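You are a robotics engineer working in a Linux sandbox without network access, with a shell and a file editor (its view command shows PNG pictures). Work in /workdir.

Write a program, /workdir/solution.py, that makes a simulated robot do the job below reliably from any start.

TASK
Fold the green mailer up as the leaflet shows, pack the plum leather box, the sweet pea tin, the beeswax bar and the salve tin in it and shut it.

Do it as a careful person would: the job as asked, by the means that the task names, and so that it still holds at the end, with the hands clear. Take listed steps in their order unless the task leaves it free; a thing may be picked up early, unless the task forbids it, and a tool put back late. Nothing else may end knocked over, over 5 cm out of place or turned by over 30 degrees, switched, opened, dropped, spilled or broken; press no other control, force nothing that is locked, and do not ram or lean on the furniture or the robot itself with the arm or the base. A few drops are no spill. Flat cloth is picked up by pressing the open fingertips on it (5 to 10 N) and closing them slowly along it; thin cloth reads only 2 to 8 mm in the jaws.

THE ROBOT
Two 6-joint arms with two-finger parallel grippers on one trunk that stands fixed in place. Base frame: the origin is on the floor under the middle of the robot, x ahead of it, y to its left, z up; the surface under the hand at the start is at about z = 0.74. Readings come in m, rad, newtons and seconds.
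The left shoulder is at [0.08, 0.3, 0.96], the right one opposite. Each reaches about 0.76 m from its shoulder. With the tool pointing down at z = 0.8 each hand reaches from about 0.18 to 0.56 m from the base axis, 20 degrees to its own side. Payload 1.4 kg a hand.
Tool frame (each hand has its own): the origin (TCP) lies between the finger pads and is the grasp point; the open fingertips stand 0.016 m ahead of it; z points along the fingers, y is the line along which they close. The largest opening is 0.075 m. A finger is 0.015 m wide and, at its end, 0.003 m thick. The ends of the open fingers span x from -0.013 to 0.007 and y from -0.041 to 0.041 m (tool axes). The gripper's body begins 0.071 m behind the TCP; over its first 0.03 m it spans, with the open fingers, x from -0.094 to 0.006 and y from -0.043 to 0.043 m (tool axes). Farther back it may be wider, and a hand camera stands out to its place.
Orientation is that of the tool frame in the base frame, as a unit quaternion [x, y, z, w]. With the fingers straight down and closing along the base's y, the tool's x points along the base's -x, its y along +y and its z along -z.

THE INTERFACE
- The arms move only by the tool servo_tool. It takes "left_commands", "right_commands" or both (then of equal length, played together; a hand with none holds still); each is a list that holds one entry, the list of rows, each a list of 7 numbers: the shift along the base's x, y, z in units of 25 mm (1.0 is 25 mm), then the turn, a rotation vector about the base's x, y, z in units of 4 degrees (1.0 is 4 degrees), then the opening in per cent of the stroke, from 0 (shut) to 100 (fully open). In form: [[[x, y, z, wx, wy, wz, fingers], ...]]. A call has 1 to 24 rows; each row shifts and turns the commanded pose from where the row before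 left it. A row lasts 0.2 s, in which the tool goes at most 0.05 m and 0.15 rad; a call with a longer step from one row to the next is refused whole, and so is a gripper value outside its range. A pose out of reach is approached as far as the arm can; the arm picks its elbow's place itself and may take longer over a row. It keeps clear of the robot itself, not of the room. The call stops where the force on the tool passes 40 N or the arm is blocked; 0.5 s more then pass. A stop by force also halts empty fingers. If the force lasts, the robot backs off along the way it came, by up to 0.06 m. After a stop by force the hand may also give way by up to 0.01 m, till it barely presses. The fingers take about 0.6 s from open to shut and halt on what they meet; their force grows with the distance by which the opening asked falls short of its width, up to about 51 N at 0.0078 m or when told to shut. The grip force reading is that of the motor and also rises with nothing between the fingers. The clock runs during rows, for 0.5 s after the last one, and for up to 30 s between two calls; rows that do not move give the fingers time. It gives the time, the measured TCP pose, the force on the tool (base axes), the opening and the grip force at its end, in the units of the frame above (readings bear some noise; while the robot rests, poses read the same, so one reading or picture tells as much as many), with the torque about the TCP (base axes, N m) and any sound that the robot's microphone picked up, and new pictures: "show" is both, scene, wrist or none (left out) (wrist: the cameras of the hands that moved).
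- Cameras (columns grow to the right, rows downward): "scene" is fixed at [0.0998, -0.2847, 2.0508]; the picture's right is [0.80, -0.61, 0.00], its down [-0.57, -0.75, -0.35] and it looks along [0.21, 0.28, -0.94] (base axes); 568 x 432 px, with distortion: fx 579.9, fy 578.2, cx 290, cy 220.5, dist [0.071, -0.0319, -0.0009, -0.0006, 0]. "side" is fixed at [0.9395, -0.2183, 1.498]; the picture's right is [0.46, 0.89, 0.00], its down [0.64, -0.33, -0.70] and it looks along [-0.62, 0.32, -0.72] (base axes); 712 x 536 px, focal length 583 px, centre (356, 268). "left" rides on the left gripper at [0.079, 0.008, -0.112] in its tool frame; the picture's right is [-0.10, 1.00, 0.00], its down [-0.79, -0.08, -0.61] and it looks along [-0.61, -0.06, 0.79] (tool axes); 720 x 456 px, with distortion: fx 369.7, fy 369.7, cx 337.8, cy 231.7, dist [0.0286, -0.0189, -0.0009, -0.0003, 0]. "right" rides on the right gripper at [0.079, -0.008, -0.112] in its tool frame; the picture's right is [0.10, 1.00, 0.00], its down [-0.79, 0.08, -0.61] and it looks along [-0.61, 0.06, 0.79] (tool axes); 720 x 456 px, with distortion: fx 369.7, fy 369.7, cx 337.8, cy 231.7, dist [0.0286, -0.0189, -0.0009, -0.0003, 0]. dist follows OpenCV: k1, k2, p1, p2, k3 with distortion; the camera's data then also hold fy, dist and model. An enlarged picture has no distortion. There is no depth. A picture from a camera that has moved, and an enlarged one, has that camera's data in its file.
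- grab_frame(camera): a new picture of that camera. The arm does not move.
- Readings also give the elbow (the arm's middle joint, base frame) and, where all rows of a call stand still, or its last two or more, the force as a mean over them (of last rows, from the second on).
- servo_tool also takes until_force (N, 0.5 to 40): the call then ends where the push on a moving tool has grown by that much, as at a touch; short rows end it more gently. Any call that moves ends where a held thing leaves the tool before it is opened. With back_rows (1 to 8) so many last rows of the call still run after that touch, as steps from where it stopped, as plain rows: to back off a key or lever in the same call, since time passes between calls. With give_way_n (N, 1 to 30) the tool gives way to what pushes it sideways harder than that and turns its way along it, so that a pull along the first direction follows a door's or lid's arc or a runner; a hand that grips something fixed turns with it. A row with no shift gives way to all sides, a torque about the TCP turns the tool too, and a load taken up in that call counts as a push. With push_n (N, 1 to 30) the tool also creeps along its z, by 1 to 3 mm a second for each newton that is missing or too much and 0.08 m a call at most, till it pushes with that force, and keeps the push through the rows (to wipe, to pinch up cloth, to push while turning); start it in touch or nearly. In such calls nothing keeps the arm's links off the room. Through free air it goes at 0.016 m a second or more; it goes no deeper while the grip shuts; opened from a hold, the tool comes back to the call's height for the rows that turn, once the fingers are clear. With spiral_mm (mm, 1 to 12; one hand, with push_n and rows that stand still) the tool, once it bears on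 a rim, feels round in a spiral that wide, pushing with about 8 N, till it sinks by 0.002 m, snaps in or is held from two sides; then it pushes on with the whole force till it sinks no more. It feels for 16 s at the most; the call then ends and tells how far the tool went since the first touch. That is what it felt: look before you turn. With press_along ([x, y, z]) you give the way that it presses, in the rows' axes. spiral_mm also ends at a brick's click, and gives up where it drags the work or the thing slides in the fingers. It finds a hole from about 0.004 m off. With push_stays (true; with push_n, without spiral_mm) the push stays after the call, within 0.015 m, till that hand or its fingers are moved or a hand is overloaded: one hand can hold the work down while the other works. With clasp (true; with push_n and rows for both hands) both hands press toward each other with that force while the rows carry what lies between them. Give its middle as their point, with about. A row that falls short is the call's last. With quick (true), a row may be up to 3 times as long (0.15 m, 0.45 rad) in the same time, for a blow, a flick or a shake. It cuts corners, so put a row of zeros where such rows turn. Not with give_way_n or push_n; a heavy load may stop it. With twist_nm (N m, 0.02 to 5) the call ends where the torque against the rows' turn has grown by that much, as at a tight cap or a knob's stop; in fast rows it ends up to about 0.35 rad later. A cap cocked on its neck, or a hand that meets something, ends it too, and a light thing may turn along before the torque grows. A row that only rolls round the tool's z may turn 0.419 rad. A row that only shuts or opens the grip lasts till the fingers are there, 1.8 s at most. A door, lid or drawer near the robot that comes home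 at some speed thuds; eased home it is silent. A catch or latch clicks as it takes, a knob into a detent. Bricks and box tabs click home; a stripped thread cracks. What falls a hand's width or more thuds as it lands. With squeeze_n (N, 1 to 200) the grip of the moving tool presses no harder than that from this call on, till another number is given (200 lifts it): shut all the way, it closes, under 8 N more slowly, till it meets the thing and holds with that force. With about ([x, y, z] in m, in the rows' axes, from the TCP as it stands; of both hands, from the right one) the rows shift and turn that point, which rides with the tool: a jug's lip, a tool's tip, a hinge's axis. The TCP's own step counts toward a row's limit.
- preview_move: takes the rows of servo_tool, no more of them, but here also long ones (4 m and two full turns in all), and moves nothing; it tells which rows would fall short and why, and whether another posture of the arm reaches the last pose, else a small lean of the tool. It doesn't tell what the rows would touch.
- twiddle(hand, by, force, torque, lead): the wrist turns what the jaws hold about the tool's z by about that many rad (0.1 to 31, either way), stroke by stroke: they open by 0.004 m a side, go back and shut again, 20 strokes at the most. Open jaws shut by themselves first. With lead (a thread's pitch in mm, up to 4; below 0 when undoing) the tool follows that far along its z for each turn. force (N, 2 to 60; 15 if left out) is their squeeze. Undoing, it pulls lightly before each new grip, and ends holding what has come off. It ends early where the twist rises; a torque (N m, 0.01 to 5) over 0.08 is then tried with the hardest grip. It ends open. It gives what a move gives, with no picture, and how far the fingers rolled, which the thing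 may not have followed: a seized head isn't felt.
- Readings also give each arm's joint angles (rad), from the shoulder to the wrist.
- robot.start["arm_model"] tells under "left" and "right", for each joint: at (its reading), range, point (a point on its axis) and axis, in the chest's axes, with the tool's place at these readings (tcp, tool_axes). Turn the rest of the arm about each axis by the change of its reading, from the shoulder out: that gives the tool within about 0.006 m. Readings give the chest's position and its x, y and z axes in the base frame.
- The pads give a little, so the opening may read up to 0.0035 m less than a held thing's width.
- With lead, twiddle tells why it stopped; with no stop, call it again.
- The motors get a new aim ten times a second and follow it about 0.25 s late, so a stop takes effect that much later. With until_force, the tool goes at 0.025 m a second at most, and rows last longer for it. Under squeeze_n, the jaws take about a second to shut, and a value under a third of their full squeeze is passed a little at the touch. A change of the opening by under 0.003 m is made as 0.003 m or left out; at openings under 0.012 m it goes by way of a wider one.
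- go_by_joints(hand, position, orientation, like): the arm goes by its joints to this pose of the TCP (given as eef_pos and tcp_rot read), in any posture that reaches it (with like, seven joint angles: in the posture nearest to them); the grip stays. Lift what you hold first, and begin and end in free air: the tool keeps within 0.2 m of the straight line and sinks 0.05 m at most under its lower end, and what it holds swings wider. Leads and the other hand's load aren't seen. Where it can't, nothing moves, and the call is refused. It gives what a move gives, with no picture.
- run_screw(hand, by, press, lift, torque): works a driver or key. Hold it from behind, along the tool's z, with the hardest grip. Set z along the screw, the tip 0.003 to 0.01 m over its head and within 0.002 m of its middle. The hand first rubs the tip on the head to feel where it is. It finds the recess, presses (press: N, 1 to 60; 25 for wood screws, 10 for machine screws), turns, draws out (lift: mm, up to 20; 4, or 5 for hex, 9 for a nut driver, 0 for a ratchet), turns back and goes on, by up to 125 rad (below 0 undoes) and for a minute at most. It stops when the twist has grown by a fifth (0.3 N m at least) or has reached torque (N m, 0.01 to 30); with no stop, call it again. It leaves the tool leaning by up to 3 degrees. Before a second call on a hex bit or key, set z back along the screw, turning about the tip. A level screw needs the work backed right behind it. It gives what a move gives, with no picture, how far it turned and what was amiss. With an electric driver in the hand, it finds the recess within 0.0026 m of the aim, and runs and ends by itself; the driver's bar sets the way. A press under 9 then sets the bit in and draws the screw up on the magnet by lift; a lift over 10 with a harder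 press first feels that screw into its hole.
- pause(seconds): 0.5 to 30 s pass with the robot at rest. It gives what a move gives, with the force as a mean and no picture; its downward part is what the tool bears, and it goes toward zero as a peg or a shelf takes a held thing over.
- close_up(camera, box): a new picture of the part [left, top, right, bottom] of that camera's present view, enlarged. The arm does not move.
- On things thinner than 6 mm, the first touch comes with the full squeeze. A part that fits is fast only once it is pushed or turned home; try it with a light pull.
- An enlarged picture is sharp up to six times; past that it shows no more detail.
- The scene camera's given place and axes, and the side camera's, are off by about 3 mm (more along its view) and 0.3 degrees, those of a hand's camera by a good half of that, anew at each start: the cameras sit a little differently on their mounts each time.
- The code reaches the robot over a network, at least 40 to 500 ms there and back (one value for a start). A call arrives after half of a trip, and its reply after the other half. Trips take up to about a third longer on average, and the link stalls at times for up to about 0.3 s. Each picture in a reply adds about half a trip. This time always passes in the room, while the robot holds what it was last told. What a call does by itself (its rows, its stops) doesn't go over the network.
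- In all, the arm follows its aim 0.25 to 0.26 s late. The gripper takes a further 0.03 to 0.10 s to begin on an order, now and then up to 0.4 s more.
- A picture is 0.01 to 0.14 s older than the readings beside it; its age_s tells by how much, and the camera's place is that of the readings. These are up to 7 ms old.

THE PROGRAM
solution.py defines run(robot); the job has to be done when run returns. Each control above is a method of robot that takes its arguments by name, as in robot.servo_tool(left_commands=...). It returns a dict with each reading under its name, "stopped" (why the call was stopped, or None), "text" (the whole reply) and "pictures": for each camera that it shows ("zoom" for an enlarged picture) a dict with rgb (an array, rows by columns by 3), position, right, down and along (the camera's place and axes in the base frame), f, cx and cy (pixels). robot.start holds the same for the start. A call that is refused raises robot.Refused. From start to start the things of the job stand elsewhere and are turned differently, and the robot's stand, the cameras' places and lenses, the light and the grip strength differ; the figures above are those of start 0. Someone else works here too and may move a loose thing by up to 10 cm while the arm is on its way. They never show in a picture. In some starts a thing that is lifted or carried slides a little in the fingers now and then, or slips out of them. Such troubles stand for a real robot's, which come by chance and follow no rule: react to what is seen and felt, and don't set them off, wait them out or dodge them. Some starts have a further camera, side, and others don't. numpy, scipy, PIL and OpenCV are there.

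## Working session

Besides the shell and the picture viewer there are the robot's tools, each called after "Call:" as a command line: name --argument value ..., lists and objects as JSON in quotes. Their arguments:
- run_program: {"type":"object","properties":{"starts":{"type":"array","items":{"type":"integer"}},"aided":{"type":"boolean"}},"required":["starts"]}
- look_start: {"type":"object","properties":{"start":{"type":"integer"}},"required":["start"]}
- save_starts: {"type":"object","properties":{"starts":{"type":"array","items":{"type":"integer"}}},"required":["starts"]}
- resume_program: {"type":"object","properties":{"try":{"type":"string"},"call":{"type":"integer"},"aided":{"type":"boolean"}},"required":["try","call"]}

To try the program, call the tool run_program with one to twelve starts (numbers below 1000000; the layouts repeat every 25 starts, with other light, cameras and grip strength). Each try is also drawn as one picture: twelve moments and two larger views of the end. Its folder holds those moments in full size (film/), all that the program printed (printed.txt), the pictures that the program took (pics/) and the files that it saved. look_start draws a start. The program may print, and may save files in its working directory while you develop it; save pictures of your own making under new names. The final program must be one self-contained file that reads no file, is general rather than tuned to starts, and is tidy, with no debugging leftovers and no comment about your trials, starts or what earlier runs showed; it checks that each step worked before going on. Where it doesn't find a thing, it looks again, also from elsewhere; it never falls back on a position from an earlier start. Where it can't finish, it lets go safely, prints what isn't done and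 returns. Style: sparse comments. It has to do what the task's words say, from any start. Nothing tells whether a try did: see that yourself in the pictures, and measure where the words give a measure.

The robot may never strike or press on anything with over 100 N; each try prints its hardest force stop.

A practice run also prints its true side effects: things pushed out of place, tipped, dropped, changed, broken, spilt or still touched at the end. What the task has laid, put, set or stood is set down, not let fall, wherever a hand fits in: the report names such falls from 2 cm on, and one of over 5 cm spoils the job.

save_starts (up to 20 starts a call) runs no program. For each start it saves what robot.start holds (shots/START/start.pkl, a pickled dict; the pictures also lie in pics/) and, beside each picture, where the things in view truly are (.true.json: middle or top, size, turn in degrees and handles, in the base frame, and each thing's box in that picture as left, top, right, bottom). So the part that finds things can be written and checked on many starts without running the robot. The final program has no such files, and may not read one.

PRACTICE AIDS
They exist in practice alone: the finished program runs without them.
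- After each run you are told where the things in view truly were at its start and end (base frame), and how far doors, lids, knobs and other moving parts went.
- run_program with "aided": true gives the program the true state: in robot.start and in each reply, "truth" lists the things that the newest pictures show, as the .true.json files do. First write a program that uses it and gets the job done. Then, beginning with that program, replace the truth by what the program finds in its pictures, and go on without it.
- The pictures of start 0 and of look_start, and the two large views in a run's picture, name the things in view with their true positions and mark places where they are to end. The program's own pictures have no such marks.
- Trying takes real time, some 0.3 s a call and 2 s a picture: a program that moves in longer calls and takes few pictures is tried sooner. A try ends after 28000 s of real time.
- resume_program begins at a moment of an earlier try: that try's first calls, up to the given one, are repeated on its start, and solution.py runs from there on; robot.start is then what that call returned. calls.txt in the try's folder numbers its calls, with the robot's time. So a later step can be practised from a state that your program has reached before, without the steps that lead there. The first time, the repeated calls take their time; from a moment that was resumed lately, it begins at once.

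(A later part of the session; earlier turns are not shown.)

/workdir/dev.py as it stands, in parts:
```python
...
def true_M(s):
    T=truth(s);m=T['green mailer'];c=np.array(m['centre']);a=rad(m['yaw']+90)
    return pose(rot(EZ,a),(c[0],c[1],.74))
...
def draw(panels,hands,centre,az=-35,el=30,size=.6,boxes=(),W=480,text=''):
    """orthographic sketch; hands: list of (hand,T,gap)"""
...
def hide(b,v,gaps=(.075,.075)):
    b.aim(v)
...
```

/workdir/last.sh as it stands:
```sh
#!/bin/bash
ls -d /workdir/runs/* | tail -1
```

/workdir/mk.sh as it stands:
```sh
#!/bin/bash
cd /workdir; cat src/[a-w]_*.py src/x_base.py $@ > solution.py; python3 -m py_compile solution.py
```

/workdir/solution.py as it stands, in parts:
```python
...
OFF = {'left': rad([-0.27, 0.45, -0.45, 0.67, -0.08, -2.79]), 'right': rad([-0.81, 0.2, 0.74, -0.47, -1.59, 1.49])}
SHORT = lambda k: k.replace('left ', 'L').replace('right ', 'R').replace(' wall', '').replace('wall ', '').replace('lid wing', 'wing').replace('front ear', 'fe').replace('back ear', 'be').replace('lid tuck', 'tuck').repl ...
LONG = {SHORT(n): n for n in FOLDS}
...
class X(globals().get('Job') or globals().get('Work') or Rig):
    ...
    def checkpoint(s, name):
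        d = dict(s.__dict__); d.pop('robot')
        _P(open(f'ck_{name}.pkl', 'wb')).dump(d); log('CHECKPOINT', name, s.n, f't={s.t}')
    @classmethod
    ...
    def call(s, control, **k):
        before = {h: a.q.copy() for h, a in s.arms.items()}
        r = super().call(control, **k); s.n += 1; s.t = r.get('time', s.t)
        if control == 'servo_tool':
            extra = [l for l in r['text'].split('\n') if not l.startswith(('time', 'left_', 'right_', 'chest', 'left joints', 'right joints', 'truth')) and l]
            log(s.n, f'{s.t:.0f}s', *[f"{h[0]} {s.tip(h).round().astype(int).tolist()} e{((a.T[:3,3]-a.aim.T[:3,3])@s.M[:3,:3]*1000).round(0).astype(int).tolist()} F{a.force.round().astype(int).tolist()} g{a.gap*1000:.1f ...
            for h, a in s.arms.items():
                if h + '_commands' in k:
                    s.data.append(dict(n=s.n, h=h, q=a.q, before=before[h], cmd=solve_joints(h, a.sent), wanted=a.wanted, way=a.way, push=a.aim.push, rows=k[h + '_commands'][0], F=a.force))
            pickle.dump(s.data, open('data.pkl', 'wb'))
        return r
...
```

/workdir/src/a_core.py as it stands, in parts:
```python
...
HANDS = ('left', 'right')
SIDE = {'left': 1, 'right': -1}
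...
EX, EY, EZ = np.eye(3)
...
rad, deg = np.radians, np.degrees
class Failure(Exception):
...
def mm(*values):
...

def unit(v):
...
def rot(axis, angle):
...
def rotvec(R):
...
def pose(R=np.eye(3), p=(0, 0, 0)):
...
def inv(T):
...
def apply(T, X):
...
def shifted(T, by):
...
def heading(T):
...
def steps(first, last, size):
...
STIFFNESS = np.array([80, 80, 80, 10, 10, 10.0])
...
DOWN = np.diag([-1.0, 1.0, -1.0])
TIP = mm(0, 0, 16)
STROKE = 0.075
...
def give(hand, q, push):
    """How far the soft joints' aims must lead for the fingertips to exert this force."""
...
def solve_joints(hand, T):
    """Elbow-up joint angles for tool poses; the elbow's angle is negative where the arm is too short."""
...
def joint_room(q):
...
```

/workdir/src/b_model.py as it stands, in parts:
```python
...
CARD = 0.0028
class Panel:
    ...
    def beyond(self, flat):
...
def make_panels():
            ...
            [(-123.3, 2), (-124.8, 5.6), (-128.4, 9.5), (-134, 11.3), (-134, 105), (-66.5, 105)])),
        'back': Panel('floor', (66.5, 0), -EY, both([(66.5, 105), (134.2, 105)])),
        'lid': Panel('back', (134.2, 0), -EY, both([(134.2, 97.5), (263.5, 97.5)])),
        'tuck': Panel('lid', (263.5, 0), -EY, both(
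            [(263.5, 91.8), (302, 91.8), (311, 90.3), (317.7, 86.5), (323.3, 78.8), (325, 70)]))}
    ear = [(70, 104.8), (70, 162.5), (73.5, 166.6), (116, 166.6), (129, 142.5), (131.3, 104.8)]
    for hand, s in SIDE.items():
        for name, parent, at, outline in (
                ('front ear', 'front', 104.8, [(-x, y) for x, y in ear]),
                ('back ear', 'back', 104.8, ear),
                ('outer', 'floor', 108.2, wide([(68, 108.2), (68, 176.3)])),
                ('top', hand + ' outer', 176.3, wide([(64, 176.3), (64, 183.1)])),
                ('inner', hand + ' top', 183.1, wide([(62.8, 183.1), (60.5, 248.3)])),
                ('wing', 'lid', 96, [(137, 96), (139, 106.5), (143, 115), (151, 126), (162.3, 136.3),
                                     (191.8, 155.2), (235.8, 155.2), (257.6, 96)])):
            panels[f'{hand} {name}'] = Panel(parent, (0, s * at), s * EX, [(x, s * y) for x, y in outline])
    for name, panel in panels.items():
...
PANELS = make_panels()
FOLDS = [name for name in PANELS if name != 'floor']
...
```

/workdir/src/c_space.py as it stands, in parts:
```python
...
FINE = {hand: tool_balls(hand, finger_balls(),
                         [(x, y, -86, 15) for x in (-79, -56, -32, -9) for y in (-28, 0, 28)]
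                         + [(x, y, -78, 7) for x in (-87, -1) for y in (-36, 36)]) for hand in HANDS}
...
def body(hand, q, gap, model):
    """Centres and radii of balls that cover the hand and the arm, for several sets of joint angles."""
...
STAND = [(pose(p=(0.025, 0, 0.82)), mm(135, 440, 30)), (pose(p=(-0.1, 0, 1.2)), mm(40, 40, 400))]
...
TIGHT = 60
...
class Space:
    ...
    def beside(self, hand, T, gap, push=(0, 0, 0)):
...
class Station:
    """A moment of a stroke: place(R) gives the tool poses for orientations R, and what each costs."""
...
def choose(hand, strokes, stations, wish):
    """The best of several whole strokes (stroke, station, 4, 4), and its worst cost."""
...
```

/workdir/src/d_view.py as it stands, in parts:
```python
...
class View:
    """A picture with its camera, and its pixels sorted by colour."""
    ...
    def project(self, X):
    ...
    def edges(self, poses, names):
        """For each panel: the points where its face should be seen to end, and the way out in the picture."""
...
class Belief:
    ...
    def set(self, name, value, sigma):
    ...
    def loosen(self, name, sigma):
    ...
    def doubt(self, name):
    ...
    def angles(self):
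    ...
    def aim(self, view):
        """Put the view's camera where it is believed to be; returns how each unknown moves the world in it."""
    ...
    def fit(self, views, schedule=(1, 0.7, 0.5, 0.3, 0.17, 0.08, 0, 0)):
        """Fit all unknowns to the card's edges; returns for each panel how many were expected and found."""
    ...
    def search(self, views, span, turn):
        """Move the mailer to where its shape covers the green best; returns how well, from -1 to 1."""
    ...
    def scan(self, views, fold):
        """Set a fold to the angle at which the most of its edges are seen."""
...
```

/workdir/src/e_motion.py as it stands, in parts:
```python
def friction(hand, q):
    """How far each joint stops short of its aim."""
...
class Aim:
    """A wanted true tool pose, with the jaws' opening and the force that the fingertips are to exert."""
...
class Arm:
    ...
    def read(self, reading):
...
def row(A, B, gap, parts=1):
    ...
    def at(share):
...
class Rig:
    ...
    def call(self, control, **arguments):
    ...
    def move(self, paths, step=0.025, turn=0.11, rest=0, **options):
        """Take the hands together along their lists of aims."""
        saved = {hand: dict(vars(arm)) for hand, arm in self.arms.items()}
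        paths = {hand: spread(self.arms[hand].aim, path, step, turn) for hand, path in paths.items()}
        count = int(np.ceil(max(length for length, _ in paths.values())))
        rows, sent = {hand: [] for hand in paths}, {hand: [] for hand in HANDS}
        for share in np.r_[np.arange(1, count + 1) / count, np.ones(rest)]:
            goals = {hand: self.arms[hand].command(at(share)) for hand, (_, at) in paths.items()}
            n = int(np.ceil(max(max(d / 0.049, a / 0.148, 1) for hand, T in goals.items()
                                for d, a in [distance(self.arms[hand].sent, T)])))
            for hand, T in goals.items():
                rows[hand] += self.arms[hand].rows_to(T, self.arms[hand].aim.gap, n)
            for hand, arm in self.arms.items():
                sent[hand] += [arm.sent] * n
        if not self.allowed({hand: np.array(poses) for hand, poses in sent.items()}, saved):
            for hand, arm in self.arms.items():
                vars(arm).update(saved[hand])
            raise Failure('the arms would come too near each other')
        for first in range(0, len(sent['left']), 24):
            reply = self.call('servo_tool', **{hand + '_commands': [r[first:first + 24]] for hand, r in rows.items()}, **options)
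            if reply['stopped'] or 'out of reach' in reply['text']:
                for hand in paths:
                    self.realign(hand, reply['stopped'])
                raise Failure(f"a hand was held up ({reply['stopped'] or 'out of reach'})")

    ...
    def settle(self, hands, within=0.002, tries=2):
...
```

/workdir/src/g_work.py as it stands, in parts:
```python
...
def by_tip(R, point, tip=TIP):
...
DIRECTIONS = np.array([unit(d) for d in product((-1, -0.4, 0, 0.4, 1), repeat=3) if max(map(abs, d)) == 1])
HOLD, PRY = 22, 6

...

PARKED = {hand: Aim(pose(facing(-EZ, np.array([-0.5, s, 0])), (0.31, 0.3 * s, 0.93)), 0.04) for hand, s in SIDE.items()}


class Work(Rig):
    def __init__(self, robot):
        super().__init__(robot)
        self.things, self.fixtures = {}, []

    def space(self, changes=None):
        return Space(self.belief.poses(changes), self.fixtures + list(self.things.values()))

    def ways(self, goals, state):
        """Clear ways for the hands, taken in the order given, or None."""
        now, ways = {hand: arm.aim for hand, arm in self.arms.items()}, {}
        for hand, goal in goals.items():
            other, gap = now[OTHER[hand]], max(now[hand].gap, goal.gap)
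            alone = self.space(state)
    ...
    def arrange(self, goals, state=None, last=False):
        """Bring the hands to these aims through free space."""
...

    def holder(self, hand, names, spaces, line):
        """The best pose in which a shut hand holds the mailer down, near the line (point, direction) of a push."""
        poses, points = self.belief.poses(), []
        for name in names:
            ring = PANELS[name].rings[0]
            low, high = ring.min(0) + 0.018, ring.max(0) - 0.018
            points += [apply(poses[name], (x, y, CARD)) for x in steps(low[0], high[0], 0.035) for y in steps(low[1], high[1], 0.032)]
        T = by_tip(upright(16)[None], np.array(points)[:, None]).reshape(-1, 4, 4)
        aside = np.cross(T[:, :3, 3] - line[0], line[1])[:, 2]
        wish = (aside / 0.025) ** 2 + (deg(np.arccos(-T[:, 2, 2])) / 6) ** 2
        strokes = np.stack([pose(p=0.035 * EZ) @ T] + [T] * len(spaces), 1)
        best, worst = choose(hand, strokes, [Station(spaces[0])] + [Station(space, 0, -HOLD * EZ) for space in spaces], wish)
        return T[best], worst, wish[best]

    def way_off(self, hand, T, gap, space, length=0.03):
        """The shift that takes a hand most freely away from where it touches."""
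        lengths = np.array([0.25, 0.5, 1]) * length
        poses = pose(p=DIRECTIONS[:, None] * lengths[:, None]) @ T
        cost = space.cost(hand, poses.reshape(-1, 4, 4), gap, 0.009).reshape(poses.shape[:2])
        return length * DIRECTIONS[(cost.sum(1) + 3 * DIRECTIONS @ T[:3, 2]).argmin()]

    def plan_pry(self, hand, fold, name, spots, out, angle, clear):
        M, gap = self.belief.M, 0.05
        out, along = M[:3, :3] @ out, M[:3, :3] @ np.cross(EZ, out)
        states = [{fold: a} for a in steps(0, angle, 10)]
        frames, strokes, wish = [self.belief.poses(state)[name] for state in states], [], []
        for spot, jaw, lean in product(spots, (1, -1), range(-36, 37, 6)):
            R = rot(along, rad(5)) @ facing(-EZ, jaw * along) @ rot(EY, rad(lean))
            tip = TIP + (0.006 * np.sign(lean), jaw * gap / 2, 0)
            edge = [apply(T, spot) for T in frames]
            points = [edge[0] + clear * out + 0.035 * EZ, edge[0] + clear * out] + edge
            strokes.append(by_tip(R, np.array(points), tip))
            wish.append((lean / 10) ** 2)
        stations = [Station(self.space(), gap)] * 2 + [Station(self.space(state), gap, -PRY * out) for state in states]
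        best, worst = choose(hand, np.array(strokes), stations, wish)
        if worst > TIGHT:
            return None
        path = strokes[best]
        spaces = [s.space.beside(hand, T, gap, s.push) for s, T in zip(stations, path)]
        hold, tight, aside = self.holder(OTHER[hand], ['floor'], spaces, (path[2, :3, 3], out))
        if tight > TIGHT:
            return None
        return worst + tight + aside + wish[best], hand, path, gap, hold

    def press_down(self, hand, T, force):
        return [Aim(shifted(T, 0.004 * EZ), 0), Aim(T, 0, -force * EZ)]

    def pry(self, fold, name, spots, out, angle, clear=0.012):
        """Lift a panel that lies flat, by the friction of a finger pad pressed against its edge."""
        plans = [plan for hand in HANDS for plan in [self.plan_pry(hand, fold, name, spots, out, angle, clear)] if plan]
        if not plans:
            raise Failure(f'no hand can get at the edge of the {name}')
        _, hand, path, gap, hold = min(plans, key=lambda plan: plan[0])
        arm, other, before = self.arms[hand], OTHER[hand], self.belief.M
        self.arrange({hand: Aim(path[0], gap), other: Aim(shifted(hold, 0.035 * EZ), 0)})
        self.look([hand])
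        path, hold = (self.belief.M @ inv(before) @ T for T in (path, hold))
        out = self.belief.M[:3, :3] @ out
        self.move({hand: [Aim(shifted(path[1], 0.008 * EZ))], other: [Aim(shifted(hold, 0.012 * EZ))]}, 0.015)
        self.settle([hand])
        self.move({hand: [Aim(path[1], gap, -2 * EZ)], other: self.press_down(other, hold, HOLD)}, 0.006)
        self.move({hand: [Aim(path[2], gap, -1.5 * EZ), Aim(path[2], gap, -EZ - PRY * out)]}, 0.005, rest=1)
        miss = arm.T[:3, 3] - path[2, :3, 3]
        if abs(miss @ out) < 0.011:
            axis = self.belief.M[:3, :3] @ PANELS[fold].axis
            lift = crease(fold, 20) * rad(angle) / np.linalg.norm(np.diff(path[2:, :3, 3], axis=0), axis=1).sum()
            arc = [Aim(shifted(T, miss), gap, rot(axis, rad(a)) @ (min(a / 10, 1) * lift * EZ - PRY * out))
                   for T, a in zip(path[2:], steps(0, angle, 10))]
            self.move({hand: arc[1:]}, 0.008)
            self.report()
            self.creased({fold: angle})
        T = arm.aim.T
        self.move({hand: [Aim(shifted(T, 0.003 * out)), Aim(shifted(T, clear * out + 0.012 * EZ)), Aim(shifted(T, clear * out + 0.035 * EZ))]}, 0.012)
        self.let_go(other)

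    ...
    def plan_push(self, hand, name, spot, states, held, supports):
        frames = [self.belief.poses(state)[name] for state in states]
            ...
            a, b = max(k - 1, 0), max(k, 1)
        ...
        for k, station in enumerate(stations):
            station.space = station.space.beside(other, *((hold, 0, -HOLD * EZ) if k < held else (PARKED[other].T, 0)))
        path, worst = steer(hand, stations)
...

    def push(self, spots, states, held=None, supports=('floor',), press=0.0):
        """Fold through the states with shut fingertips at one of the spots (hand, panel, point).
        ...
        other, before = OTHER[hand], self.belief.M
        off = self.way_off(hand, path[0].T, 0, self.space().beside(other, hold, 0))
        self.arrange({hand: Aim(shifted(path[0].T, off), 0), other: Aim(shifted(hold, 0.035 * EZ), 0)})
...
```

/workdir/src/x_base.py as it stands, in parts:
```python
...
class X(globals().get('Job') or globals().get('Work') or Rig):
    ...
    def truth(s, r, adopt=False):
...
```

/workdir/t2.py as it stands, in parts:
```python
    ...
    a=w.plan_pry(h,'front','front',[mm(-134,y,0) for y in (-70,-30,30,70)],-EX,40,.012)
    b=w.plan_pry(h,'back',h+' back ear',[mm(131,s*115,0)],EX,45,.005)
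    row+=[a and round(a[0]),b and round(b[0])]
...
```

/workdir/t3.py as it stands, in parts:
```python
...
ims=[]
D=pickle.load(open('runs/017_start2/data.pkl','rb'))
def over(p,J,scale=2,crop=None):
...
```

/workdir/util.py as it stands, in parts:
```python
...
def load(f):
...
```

View /workdir/pics/a.png

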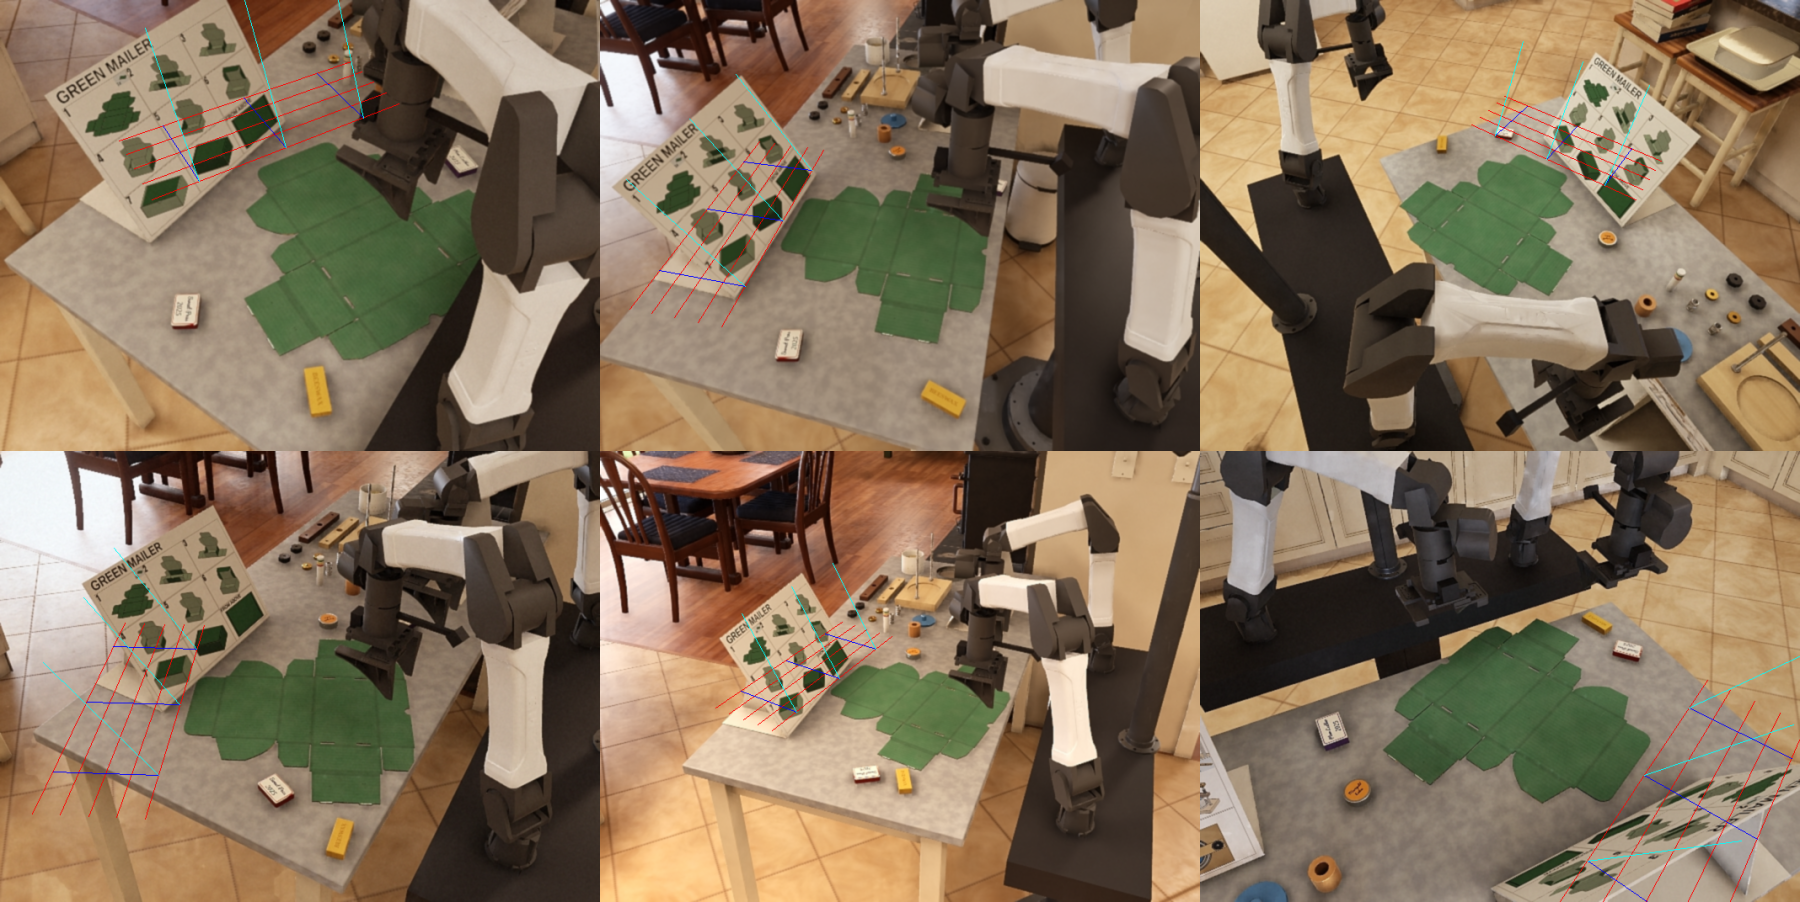

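```bash
cd /workdir; cat > src/f_sight.py <<'E'


class Sight(Rig):
    """Keeps the belief up to date from pictures."""

    def __init__(self, robot):
        super().__init__(robot)
        self.things, self.fixtures, self.fixed = {}, [], {}

    def view(self, camera, picture):
        view = View(camera, picture, {hand: arm.q for hand, arm in self.arms.items()})
        self.belief.aim(view)
        balls = [body(hand, arm.q + self.belief[hand + ' joints'], arm.gap, FINE) for hand, arm in self.arms.items()]
        view.hide([(X[0], radii) for X, radii in balls], STAND[:1] + list(self.things.values()))
        return view

    def grab(self, camera):
        return self.view(camera, self.call('grab_frame', camera=camera)['pictures'][camera])

    def zoom(self, camera, points):
        """An enlarged view of these points by a fixed camera."""
        whole = self.fixed[camera]
        uv, size = whole.project(points), np.array(whole.shape[::-1])
        half = np.clip((np.ptp(uv, axis=0) / size).max() + 0.06, 0.17, 1) * size / 2
        middle = np.clip((uv.min(0) + uv.max(0)) / 2, half, size - half)
        box = [int(v) for v in (*(middle - half), *(middle + half))]
        return self.view(camera, self.call('close_up', camera=camera, box=box)['pictures']['zoom'])

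    def outline(self):
        return np.concatenate([apply(T, PANELS[name].spots[::6]) for name, T in self.belief.poses().items()])

    def look(self, cameras=None, folds=()):
        """Refit the mailer to new pictures, after a search over the angles of the folds named."""
        views = [self.grab(camera) if camera in HANDS else self.zoom(camera, self.outline())
                 for camera in cameras or (*self.fixed, *HANDS)]
        for fold in folds:
            self.belief.scan(views, fold)
        return self.belief.fit(views)
E
python3 - <<'E'
import re
p='/workdir/src/g_work.py';s=open(p).read()
s=s.replace('''class Work(Rig):
    def __init__(self, robot):
        super().__init__(robot)
        self.things, self.fixtures = {}, []

''','''class Work(Sight):
''')
s=s.replace("HOLD, PRY = 22, 6","HOLD, PRY, SPAN = 20, 5, 0.07")
old=s[s.index("    def holder("):s.index("    def way_off(")]
new='''    def holder(self, hand, names, spaces, line):
        """The best pose in which an open hand holds the mailer down, near the line (point, direction) of a push."""
        M, poses = self.belief.M, self.belief.poses()
        grid = np.array([(x, y, CARD) for x in np.arange(-0.05, 0.26, 0.025) for y in np.arange(-0.224, 0.23, 0.032)])
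        T = M @ by_tip(HOLDING[None], grid[:, None]).reshape(-1, 4, 4)
        for jaw in (1, -1):
            tips = T[:, :3] @ (0, jaw * SPAN / 2, TIP[2], 1)
            T = T[np.min([PANELS[name].beyond(apply(inv(poses[name]), tips)[:, :2]) for name in names], 0) < -0.01]
        aside = np.cross(T[:, :3, 3] - line[0], line[1])[:, 2]
        wish = (aside / 0.04) ** 2 + (deg(np.arccos(-T[:, 2, 2])) / 6) ** 2
        strokes = np.stack([pose(p=0.035 * EZ) @ T] + [T] * len(spaces), 1)
        best, worst = choose(hand, strokes, [Station(spaces[0], SPAN)] + [Station(space, SPAN, -HOLD * EZ) for space in spaces], wish)
        return T[best], worst, wish[best]

'''
s=s.replace(old,new)
s=s.replace("PARKED = {","HOLDING = np.array([rot(EZ, rad(turn)) @ DOWN @ rot(EY, rad(lean)) for turn in range(0, 360, 30) for lean in (-12, 0, 12)])\nPARKED = {")
s=s.replace("return [Aim(shifted(T, 0.004 * EZ), 0), Aim(T, 0, -force * EZ)]","return [Aim(shifted(T, 0.004 * EZ), SPAN), Aim(T, SPAN, -force * EZ)]")
s=s.replace("Aim(shifted(hold, 0.035 * EZ), 0)","Aim(shifted(hold, 0.035 * EZ), SPAN)")
s=s.replace("(hold, 0, -HOLD * EZ)","(hold, SPAN, -HOLD * EZ)").replace("beside(other, hold, 0)","beside(other, hold, SPAN)")
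s=s.replace('''    def pry(self, fold, name, spots, out, angle, clear=0.012):
        """Lift a panel that lies flat, by the friction of a finger pad pressed against its edge."""
        plans = [plan for hand in HANDS for plan in [self.plan_pry(hand, fold, name, spots, out, angle, clear)] if plan]
        if not plans:
            raise Failure(f'no hand can get at the edge of the {name}')
        _, hand, path, gap, hold = min(plans, key=lambda plan: plan[0])
''','''    def pry(self, fold, edges, angle, clear=0.012):
        """Lift a fold that lies flat, by the friction of a finger pad against one of the edges (hand, panel, spots, way out)."""
        plans = [plan for edge in edges for plan in [self.plan_pry(fold, *edge, angle, clear)] if plan]
        if not plans:
            raise Failure(f'no hand can get at the edge of the {edges[0][1]}')
        _, hand, path, gap, hold, out = min(plans, key=lambda plan: plan[0])
''')
s=s.replace("def plan_pry(self, hand, fold, name, spots, out, angle, clear):\n        M, gap = self.belief.M, 0.05\n        out, along = M[:3, :3] @ out, M[:3, :3] @ np.cross(EZ, out)",
"def plan_pry(self, fold, hand, name, spots, way, angle, clear):\n        M, gap = self.belief.M, 0.05\n        out, along = M[:3, :3] @ way, M[:3, :3] @ np.cross(EZ, way)")
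s=s.replace("return worst + tight + aside + wish[best], hand, path, gap, hold","return worst + tight + aside + wish[best], hand, path, gap, hold, way")
open(p,'w').write(s)
E
cat > src/h_job.py <<'E'


class Job(Work):
    def find_mailer(self, views):
        belief = self.belief
        belief.set('place', (0.38, 0, 0), belief.first[belief.at['place']])
        if belief.search(views, 0.208, rad(45)) < 0.4:
            return False
        seen, found = sum(belief.fit(views).values())
        return found > max(40, 0.5 * seen)

    def lookout(self, hand, turn, lean, height, aside):
        """A clear pose from which the hand's camera sees the blank."""
        s, M = SIDE[hand], self.belief.M
        R = rot(EZ, -s * rad(turn)) @ DOWN @ rot(EY, rad(lean[0])) @ rot(EX, s * rad(lean[1]))
        middle = apply(M, (0.03, 0, 0))
        wanted = middle + 0.11 * R[:, 0] * (1, 1, 0) + (0, s * aside, height)
        offsets = np.array(list(product(steps(-0.1, 0.1, 0.025), s * steps(0, 0.12, 0.03), (0, 0.03))))
        T = pose(R, wanted + offsets)
        cost = self.space().cost(hand, T, SPAN, 0.01) + 1e3 * (s * (T[:, 1, 3] - middle[1] / 2) < 0.12)
        return Aim(T[(cost + 100 * np.linalg.norm(offsets, axis=1)).argmin()], SPAN)

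    def survey(self):
        pictures = self.robot.start['pictures']
        self.fixed = {camera: self.view(camera, pictures[camera]) for camera in ('scene', 'side') if camera in pictures}
        if not self.find_mailer([self.fixed['scene']]):
            self.move({hand: [Aim(shifted(arm.T, 0.03 * EZ)), PARKED[hand]] for hand, arm in self.arms.items()})
            if not self.find_mailer([self.grab(camera) for camera in self.fixed]):
                raise Failure('the flat mailer was not found')
        else:
            self.belief.fit([self.view(camera, picture) for camera, picture in pictures.items() if camera != 'scene'])
        M = self.belief.M
        self.fixtures = [(M @ pose(rot(EY, rad(27)), (0.335, 0, 0)) @ pose(p=(0.1, 0, 0.1)), mm(100, 500, 260)),
                         (M @ pose(p=(0.1, -0.65, 0)), mm(400, 200, 150))]
        for arm in self.arms.values():
            arm.aim = Aim(arm.T, STROKE)
        for turn, lean, height, aside in ((30, (0, -14), 0.13, 0.08), (85, (-12, 0), 0.08, 0.03), (100, (14, 14), 0.09, 0.05)):
            self.arrange({hand: self.lookout(hand, turn, lean, height, aside) for hand in HANDS})
            self.look(HANDS)
E
cat > t5.py <<'E'
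from dev import *
class Fake:
    def __init__(s,st): s.start=pickle.load(open(f'shots/{st}/start.pkl','rb'))
def job(st):
    w=Job(Fake(st));M=true_M(st);w.belief.set('place',(*M[:2,3],heading(M)),.001)
    w.fixtures = [(M @ pose(rot(EY, rad(27)), (0.335, 0, 0)) @ pose(p=(0.1, 0, 0.1)), mm(100, 500, 260)),(M @ pose(p=(0.1, -0.65, 0)), mm(400, 200, 150))]
    for n,t in truth(st).items():
        if n in ('plum leather box', 'sweet pea tin', 'beeswax bar', 'salve tin'): w.things[n]=pose(rot(EZ, rad(t['yaw'])), t['centre']), np.array(t['size']) / 2
    return w
if __name__=='__main__':
  ims=[]
  for st in range(25):
    w=job(st);M=w.belief.M;row=[];t=time.time()
    for h,s in SIDE.items():
        a=w.plan_pry('back',h,h+' wing',[mm(x,s*155.2,0) for x in (200,214,228)],s*EY,35,.012)
        row.append(a and (round(a[0]),round(deg(np.arccos(-a[2][0][2,2]))),(apply(inv(M),a[4][:3,3])*1000).round().astype(int).tolist()))
    print(st,M[:2,3],round(deg(heading(M))),row,round(time.time()-t,1))
    if st in (0,8,20):
        for L in ((30, (0, -14), 0.13, 0.08), (85, (-12, 0), 0.08, 0.03), (100, (14, 14), 0.09, 0.05)):
            A={h:w.lookout(h,*L) for h in HANDS};print('   ',[deg(solve_joints(h,A[h].T)).round() for h in HANDS])
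            ims.append(draw(w.belief.poses(),[(h,A[h].T,.07) for h in HANDS],M[:3,3]+.1*EZ,az=180,el=60,size=.9))
  grid(ims,3)
E
python3 t5.py
```

```text
0 [0.307 0.091] 25 [(18, 8, [47, -32, 18]), (36, 30, [47, 32, 18])] 0.2
    [array([ 31.,  -3., 135.,  49., 104.,   1.]), array([ 53.,  19., 109.,  58., 103.,  24.])]
    [array([ 14.,  11., 131.,  35.,  79., -70.]), array([ 39.,  22., 115.,  34.,  81., -45.])]
    [array([ 22.,  31., 107.,  59., 100., -75.]), array([ 44.,  51.,  71.,  77.,  93., -54.])]
1 [0.306 0.019] -25 [(17, 19, [50, -32, 19]), (13, 8, [50, 32, 19])] 0.2
2 [0.376 0.053] -3 [(16, 13, [50, -32, 19]), (20, 19, [50, 32, 19])] 0.2
3 [0.345 0.069] -11 [(18, 13, [50, -32, 19]), (13, 8, [50, 32, 19])] 0.3
4 [ 0.302 -0.008] -4 [(13, 8, [50, -32, 19]), (13, 8, [50, 32, 19])] 0.2
5 [ 0.435 -0.029] 3 [(33, 24, [47, -32, 18]), (36, 30, [47, 32, 18])] 0.2
6 [0.415 0.062] 9 [(19, 13, [25, -64, 19]), (50, 36, [47, 32, 18])] 0.2
7 [ 0.341 -0.006] -11 [(22, 19, [47, -32, 18]), (13, 8, [50, 32, 19])] 0.3
8 [ 0.434 -0.129] -11 [None, (35, 19, [0, 99, 18])] 0.1
    [array([ 42.,  42.,  73.,  68., 104.,  13.]), array([ 15.,  18., 110.,  48., 104., -15.])]
    [array([ 32.,  47.,  73.,  52.,  80., -52.]), array([  5.,  34.,  96.,  48.,  78., -79.])]
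    [array([ 39.,  52.,  69.,  78.,  95., -59.]), array([ 12.,  54.,  65.,  76., 103., -84.])]
9 [ 0.378 -0.022] 15 [(13, 8, [50, -32, 19]), (28, 24, [47, 32, 18])] 0.2
10 [ 0.371 -0.09 ] -14 [(36, 30, [47, -32, 18]), (18, 8, [47, 32, 18])] 0.2
11 [0.319 0.061] 21 [(13, 8, [50, -32, 19]), (28, 24, [47, 32, 18])] 0.2
12 [ 0.347 -0.072] 16 [(13, 8, [50, -32, 19]), (22, 19, [47, 32, 18])] 0.3
13 [ 0.386 -0.133] 19 [(17, 13, [50, -32, 19]), (27, 24, [50, 32, 19])] 0.2
14 [0.333 0.052] 2 [(13, 8, [50, -32, 19]), (15, 13, [50, 32, 19])] 0.3
15 [0.312 0.016] 24 [(13, 8, [50, -32, 19]), (17, 19, [50, 0, 19])] 0.2
16 [0.422 0.034] -5 [(28, 24, [47, -32, 18]), (26, 24, [50, 32, 19])] 0.2
17 [0.42 0.08] 26 [(18, 8, [25, -64, 19]), None] 0.1
18 [0.419 0.033] -12 [(36, 30, [47, -32, 18]), (22, 19, [47, 32, 18])] 0.2
19 [ 0.34 -0.02] 5 [(13, 8, [50, -32, 19]), (18, 13, [50, 32, 19])] 0.3
20 [0.453 0.027] 27 [(18, 8, [25, -32, 19]), None] 0.1
    [array([ 28.,  29.,  94.,  56., 104.,  -2.]), array([ 34.,  35.,  84.,  61., 104.,   4.])]
    [array([ 18.,  41.,  85.,  49.,  79., -67.]), array([ 24.,  44.,  79.,  51.,  80., -61.])]
    [array([ 25.,  54.,  65.,  78.,  99., -72.]), array([ 29.,  51.,  71.,  76.,  98., -68.])]
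21 [ 0.363 -0.022] -2 [(16, 13, [50, -32, 19]), (13, 8, [50, 32, 19])] 0.2
22 [ 0.38  -0.007] 1 [(15, 13, [50, -32, 19]), (22, 19, [47, 0, 18])] 0.3
23 [0.35  0.087] -23 [(17, 19, [50, 0, 19]), (13, 8, [50, 32, 19])] 0.2
24 [0.36  0.037] -22 [(28, 24, [47, 0, 18]), (13, 8, [50, 32, 19])] 0.3
```

View /workdir/pics/a.png

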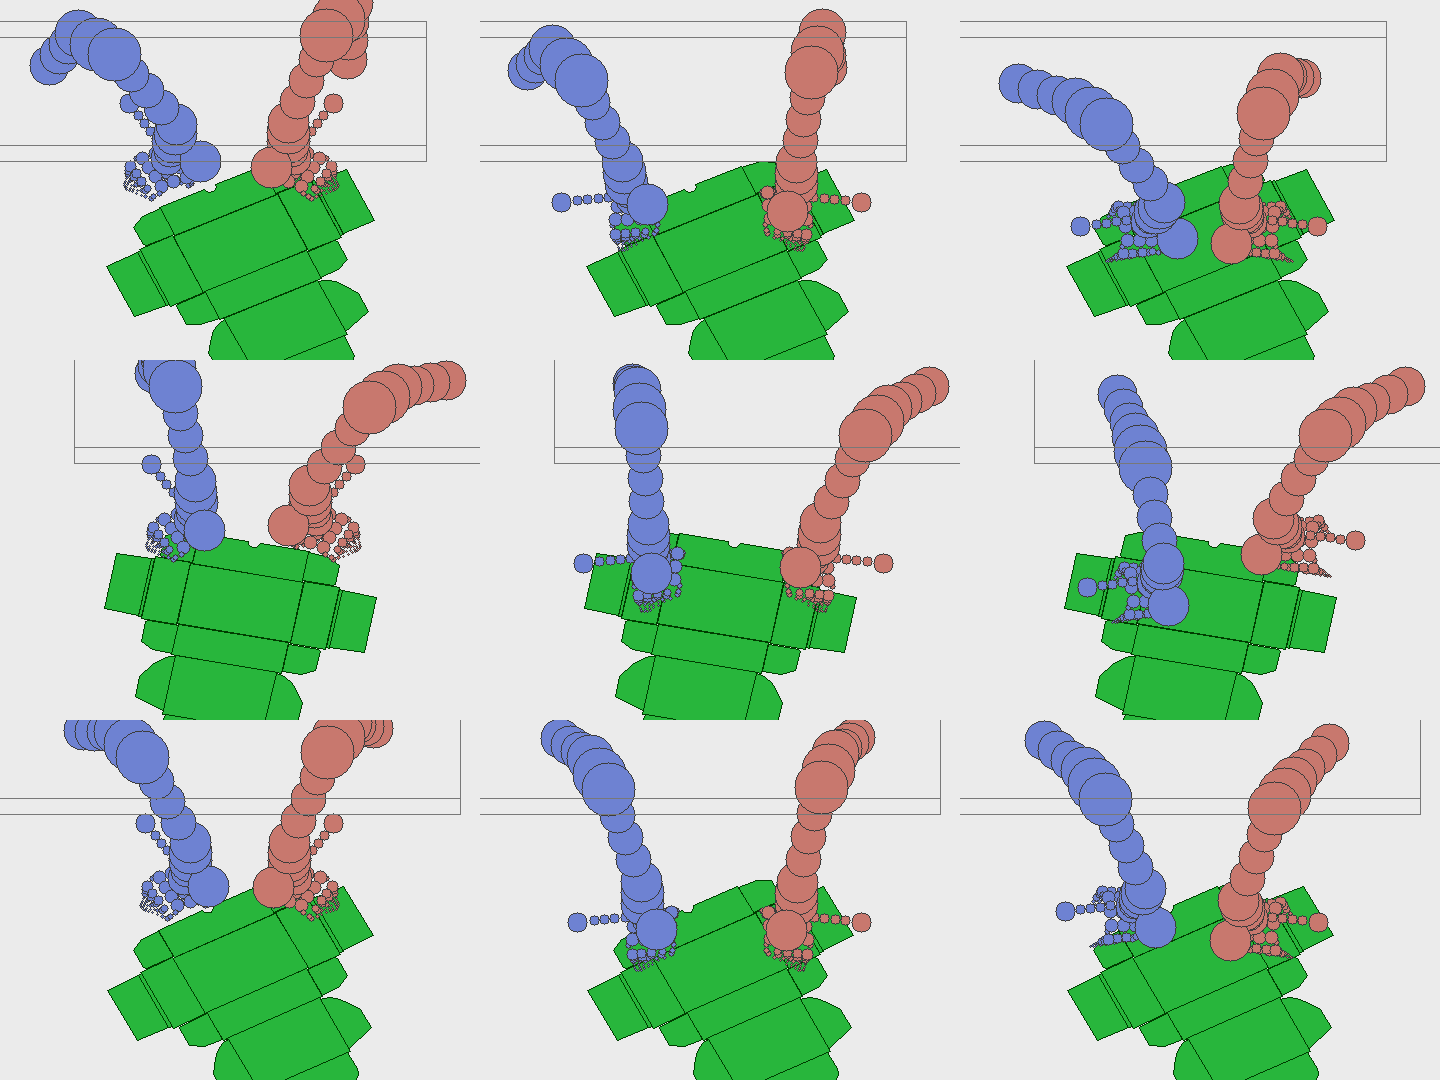

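```bash
cd /workdir; sed -i 's/(100, (14, 14), 0.09, 0.05)/(100, (14, 14), 0.09, 0.1)/' src/h_job.py
cat > src/x_base.py <<'E'


import pickle, os, time, traceback
np.set_printoptions(suppress=True, precision=3, linewidth=200)
LOG = open('log.txt', 'w')
def log(*a):
    print(*a, file=LOG, flush=True)
SHORT = lambda k: k.replace('left ', 'L').replace('right ', 'R').replace(' wall', '').replace('wall ', '').replace('lid wing', 'wing').replace('front ear', 'fe').replace('back ear', 'be').replace('lid tuck', 'tuck').replace(' flap', '')
LONG = {SHORT(n): n for n in FOLDS}
ITEM_NAMES = ('plum leather box', 'sweet pea tin', 'beeswax bar', 'salve tin')
def tool(down, across):
    z = unit(down); x = unit(np.asarray(across, float) - z * (z @ across))
    return np.c_[x, np.cross(z, x), z]
class _P(pickle.Pickler):
    def persistent_id(s, o):
        if isinstance(o, type) and globals().get(o.__name__) is o: return o.__name__
class _U(pickle.Unpickler):
    def persistent_load(s, n): return globals()[n]
class X(Job):
    cheat = False
    def __init__(s, robot):
        s.n = 0; s.fing = {}; s.ang = {}; s.data = []; s.t = 0; s.trueM = None; s.true = {}; s.seen = set()
        super().__init__(robot)
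        s.note(robot.start); log('wall clock', time.strftime('%X'))
    def note(s, r):
        for t in r.get('truth') or []:
            s.true[t['name']] = t
            if 'now' in t and t['name'].startswith('green'): s.ang[SHORT(t['name'][13:])] = t['now']; s.seen.add(SHORT(t['name'][13:]))
            if t['name'] == 'green mailer': s.trueM = pose(rot(EZ, rad(t['yaw'] + 90)), t['centre'][:2] + [.74]); s.tilt = t['tilt']; s.truez = t['centre'][2]
    def true_things(s):
        for n in ITEM_NAMES:
            if n in s.true: t = s.true[n]; s.things[n] = pose(rot(EZ, rad(t['yaw'])), t['centre']), np.array(t['size']) / 2
    def show_truth(s, tag, belief=True):
        if s.trueM is None:
            log('  ', tag, s.n, f'{s.t:.0f}s', s.belief['place'], ' '.join(f'{SHORT(k)}:{v:.0f}' for k, v in s.belief.angles.items() if abs(v) > .6)); return
        b = s.belief.angles
        log('  ', tag, s.n, f'{s.t:.0f}s', 'dM', (apply(inv(s.M), s.trueM[:3, 3])[:2] * 1000).round(1).tolist(), round(deg(rotvec(s.trueM[:3, :3] @ s.M[:3, :3].T))[2], 1), f'tilt{s.tilt}' if s.tilt else '',
            ' '.join(f"{k}:{v:.0f}{'' if k in s.seen else '?'}" + (f'({b[LONG[k]]:.0f})' if k in LONG and abs(b[LONG[k]] - v) > 1.5 else '') for k, v in sorted(s.ang.items()) if abs(v) > .6 or k in LONG and abs(b[LONG[k]]) > 1.5))
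        s.seen = set()
    def adopt(s):
        s.belief.set('place', (*s.trueM[:2, 3], heading(s.trueM)), [1e-3, 1e-3, .01])
        for k, v in s.ang.items():
            if k in LONG: s.belief.set(LONG[k], rad(v), .01)
    def look(s, cameras=None, folds=()):
        tally = super().look(cameras, folds)
        s.show_truth('LOOK ' + str(sum(tally.values()).astype(int).tolist()))
        if s.cheat: s.adopt()
        return tally
    def report(s):
        s.zoom('side' if 'side' in s.fixed else 'scene', s.outline()); s.show_truth('MID')
        for h, a in s.arms.items():
            if np.abs(a.aim.push).max() > .5 and a.aim.push[2] > -15:
                d = solve_joints(h, a.sent) - a.q
                tau = STIFFNESS * (d - a.way * friction(h, a.q)); J = np.array([give(h, a.q, e) * STIFFNESS for e in np.eye(3)]); w = 1 / (STIFFNESS * friction(h, a.q))
                F = np.linalg.lstsq(J.T * w[:, None], tau * w, rcond=None)[0]
                log('      force', h, (F @ s.M[:3, :3]).round(1), 'ff', (a.aim.push @ s.M[:3, :3]).round(1))
    M = property(lambda s: s.belief.M)
    def checkpoint(s, name):
        d = dict(s.__dict__); d.pop('robot'); d['data'] = []
        _P(open(f'ck_{name}.pkl', 'wb')).dump(d); log('CHECKPOINT', name, s.n, f't={s.t}', time.strftime('%X'), f'cpu {time.process_time():.0f}')
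    @classmethod
    def restore(c, robot, f):
        s = c.__new__(c); s.__dict__.update(_U(open('/workdir/runs/' + f, 'rb')).load()); s.robot = robot; s.n0 = s.n
        return s
    def call(s, control, **k):
        before = {h: a.q.copy() for h, a in s.arms.items()}
        s.n += 1
        r = super().call(control, **k); s.t = r.get('time', s.t); s.note(r)
        if control == 'servo_tool':
            extra = [l[:150] for l in r['text'].split('\n') if not l.startswith(('time', 'left_', 'right_', 'chest', 'left joints', 'right joints', 'truth', 'stopped')) and l]
            log(s.n, f'{s.t:.0f}s', *[f"{h[0]} {s.tip(h).round().astype(int).tolist()} e{((a.T[:3,3]-a.aim.T[:3,3])@s.M[:3,:3]*1000).round(0).astype(int).tolist()} F{a.force.round().astype(int).tolist()} g{a.gap*1000:.0f}" for h, a in s.arms.items() if h + '_commands' in k], (r['stopped'] or '')[:90], extra or '')
            for h, a in s.arms.items():
                if h + '_commands' in k:
                    s.data.append(dict(n=s.n, h=h, q=a.q, before=before[h], cmd=solve_joints(h, a.sent), wanted=a.wanted, way=a.way, push=a.aim.push, rows=k[h + '_commands'][0], F=a.force))
            pickle.dump(s.data, open('data.pkl', 'wb'))
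        return r
    def tip(s, h):
        return (apply(inv(s.M) @ s.arms[h].T, (0, s.fing.get(h, 0) * s.arms[h].gap / 2, .016)) * 1000).round(1)
    def at(s, p, R, f=0, gap=.075, push=(0, 0, 0)):
        a = Aim(s.M @ pose(R, np.array(p) / 1000 - R @ np.array([0, f * gap / 2, .016])), gap, s.M[:3, :3] @ push); a.f = f
        return a
    def go(s, left=None, right=None, settle=False, **k):
        P = {h: v if isinstance(v, list) else [v] for h, v in (('left', left), ('right', right)) if v is not None}
        for h, v in P.items():
            for a in v:
                s.fing[h] = getattr(a, 'f', 0)
                if joint_room(solve_joints(h, a.T)) < .02: log('   TIGHT', h, solve_joints(h, a.T))
        r = s.move(P, **k)
        if settle: s.settle(P)
        return r
def guard(f):
    def run(robot):
        try: f(robot)
        except Exception:
            log(traceback.format_exc()[-900:])
        log('END', time.strftime('%X'), f'cpu {time.process_time():.0f}')
    return run
E
cat > exp.py <<'E'
@guard
def run(robot):
    x=X(robot); x.true_things()
    x.survey(); x.checkpoint('survey')
    log({h:(deg(x.belief[h+' joints']).round(1),deg(x.belief.doubt(h+' joints')).round(1)) for h in HANDS})
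    for k in range(2):
        x.belief.loosen('place',[.003,.003,.02])
        x.pry('back',[(h,h+' wing',[mm(a,s*155.2,0) for a in (200,214,228)],s*EY) for h,s in SIDE.items()],35)
        x.belief.loosen('place',[.005,.005,.04]); x.belief.loosen('back',rad(6)); x.belief.loosen('lid',rad(1))
        x.look(folds=['back']); x.cheat=True; x.adopt(); x.checkpoint('pry')
        if x.belief.angles['back']>6: break
    else: return
    S=[{'back':a} for a in steps(x.belief.angles['back']-2,172,13)]
    x.push([(h,h+' wing',mm(208,s*132,0)) for h,s in SIDE.items()],S,9,press=1)
    x.belief.loosen('place',[.005,.005,.04]); x.belief.loosen('back',rad(10)); x.belief.loosen('lid',rad(3))
    x.look(folds=['back']); x.checkpoint('back')
E
./mk.sh exp.py
```

```text
(no output)
```

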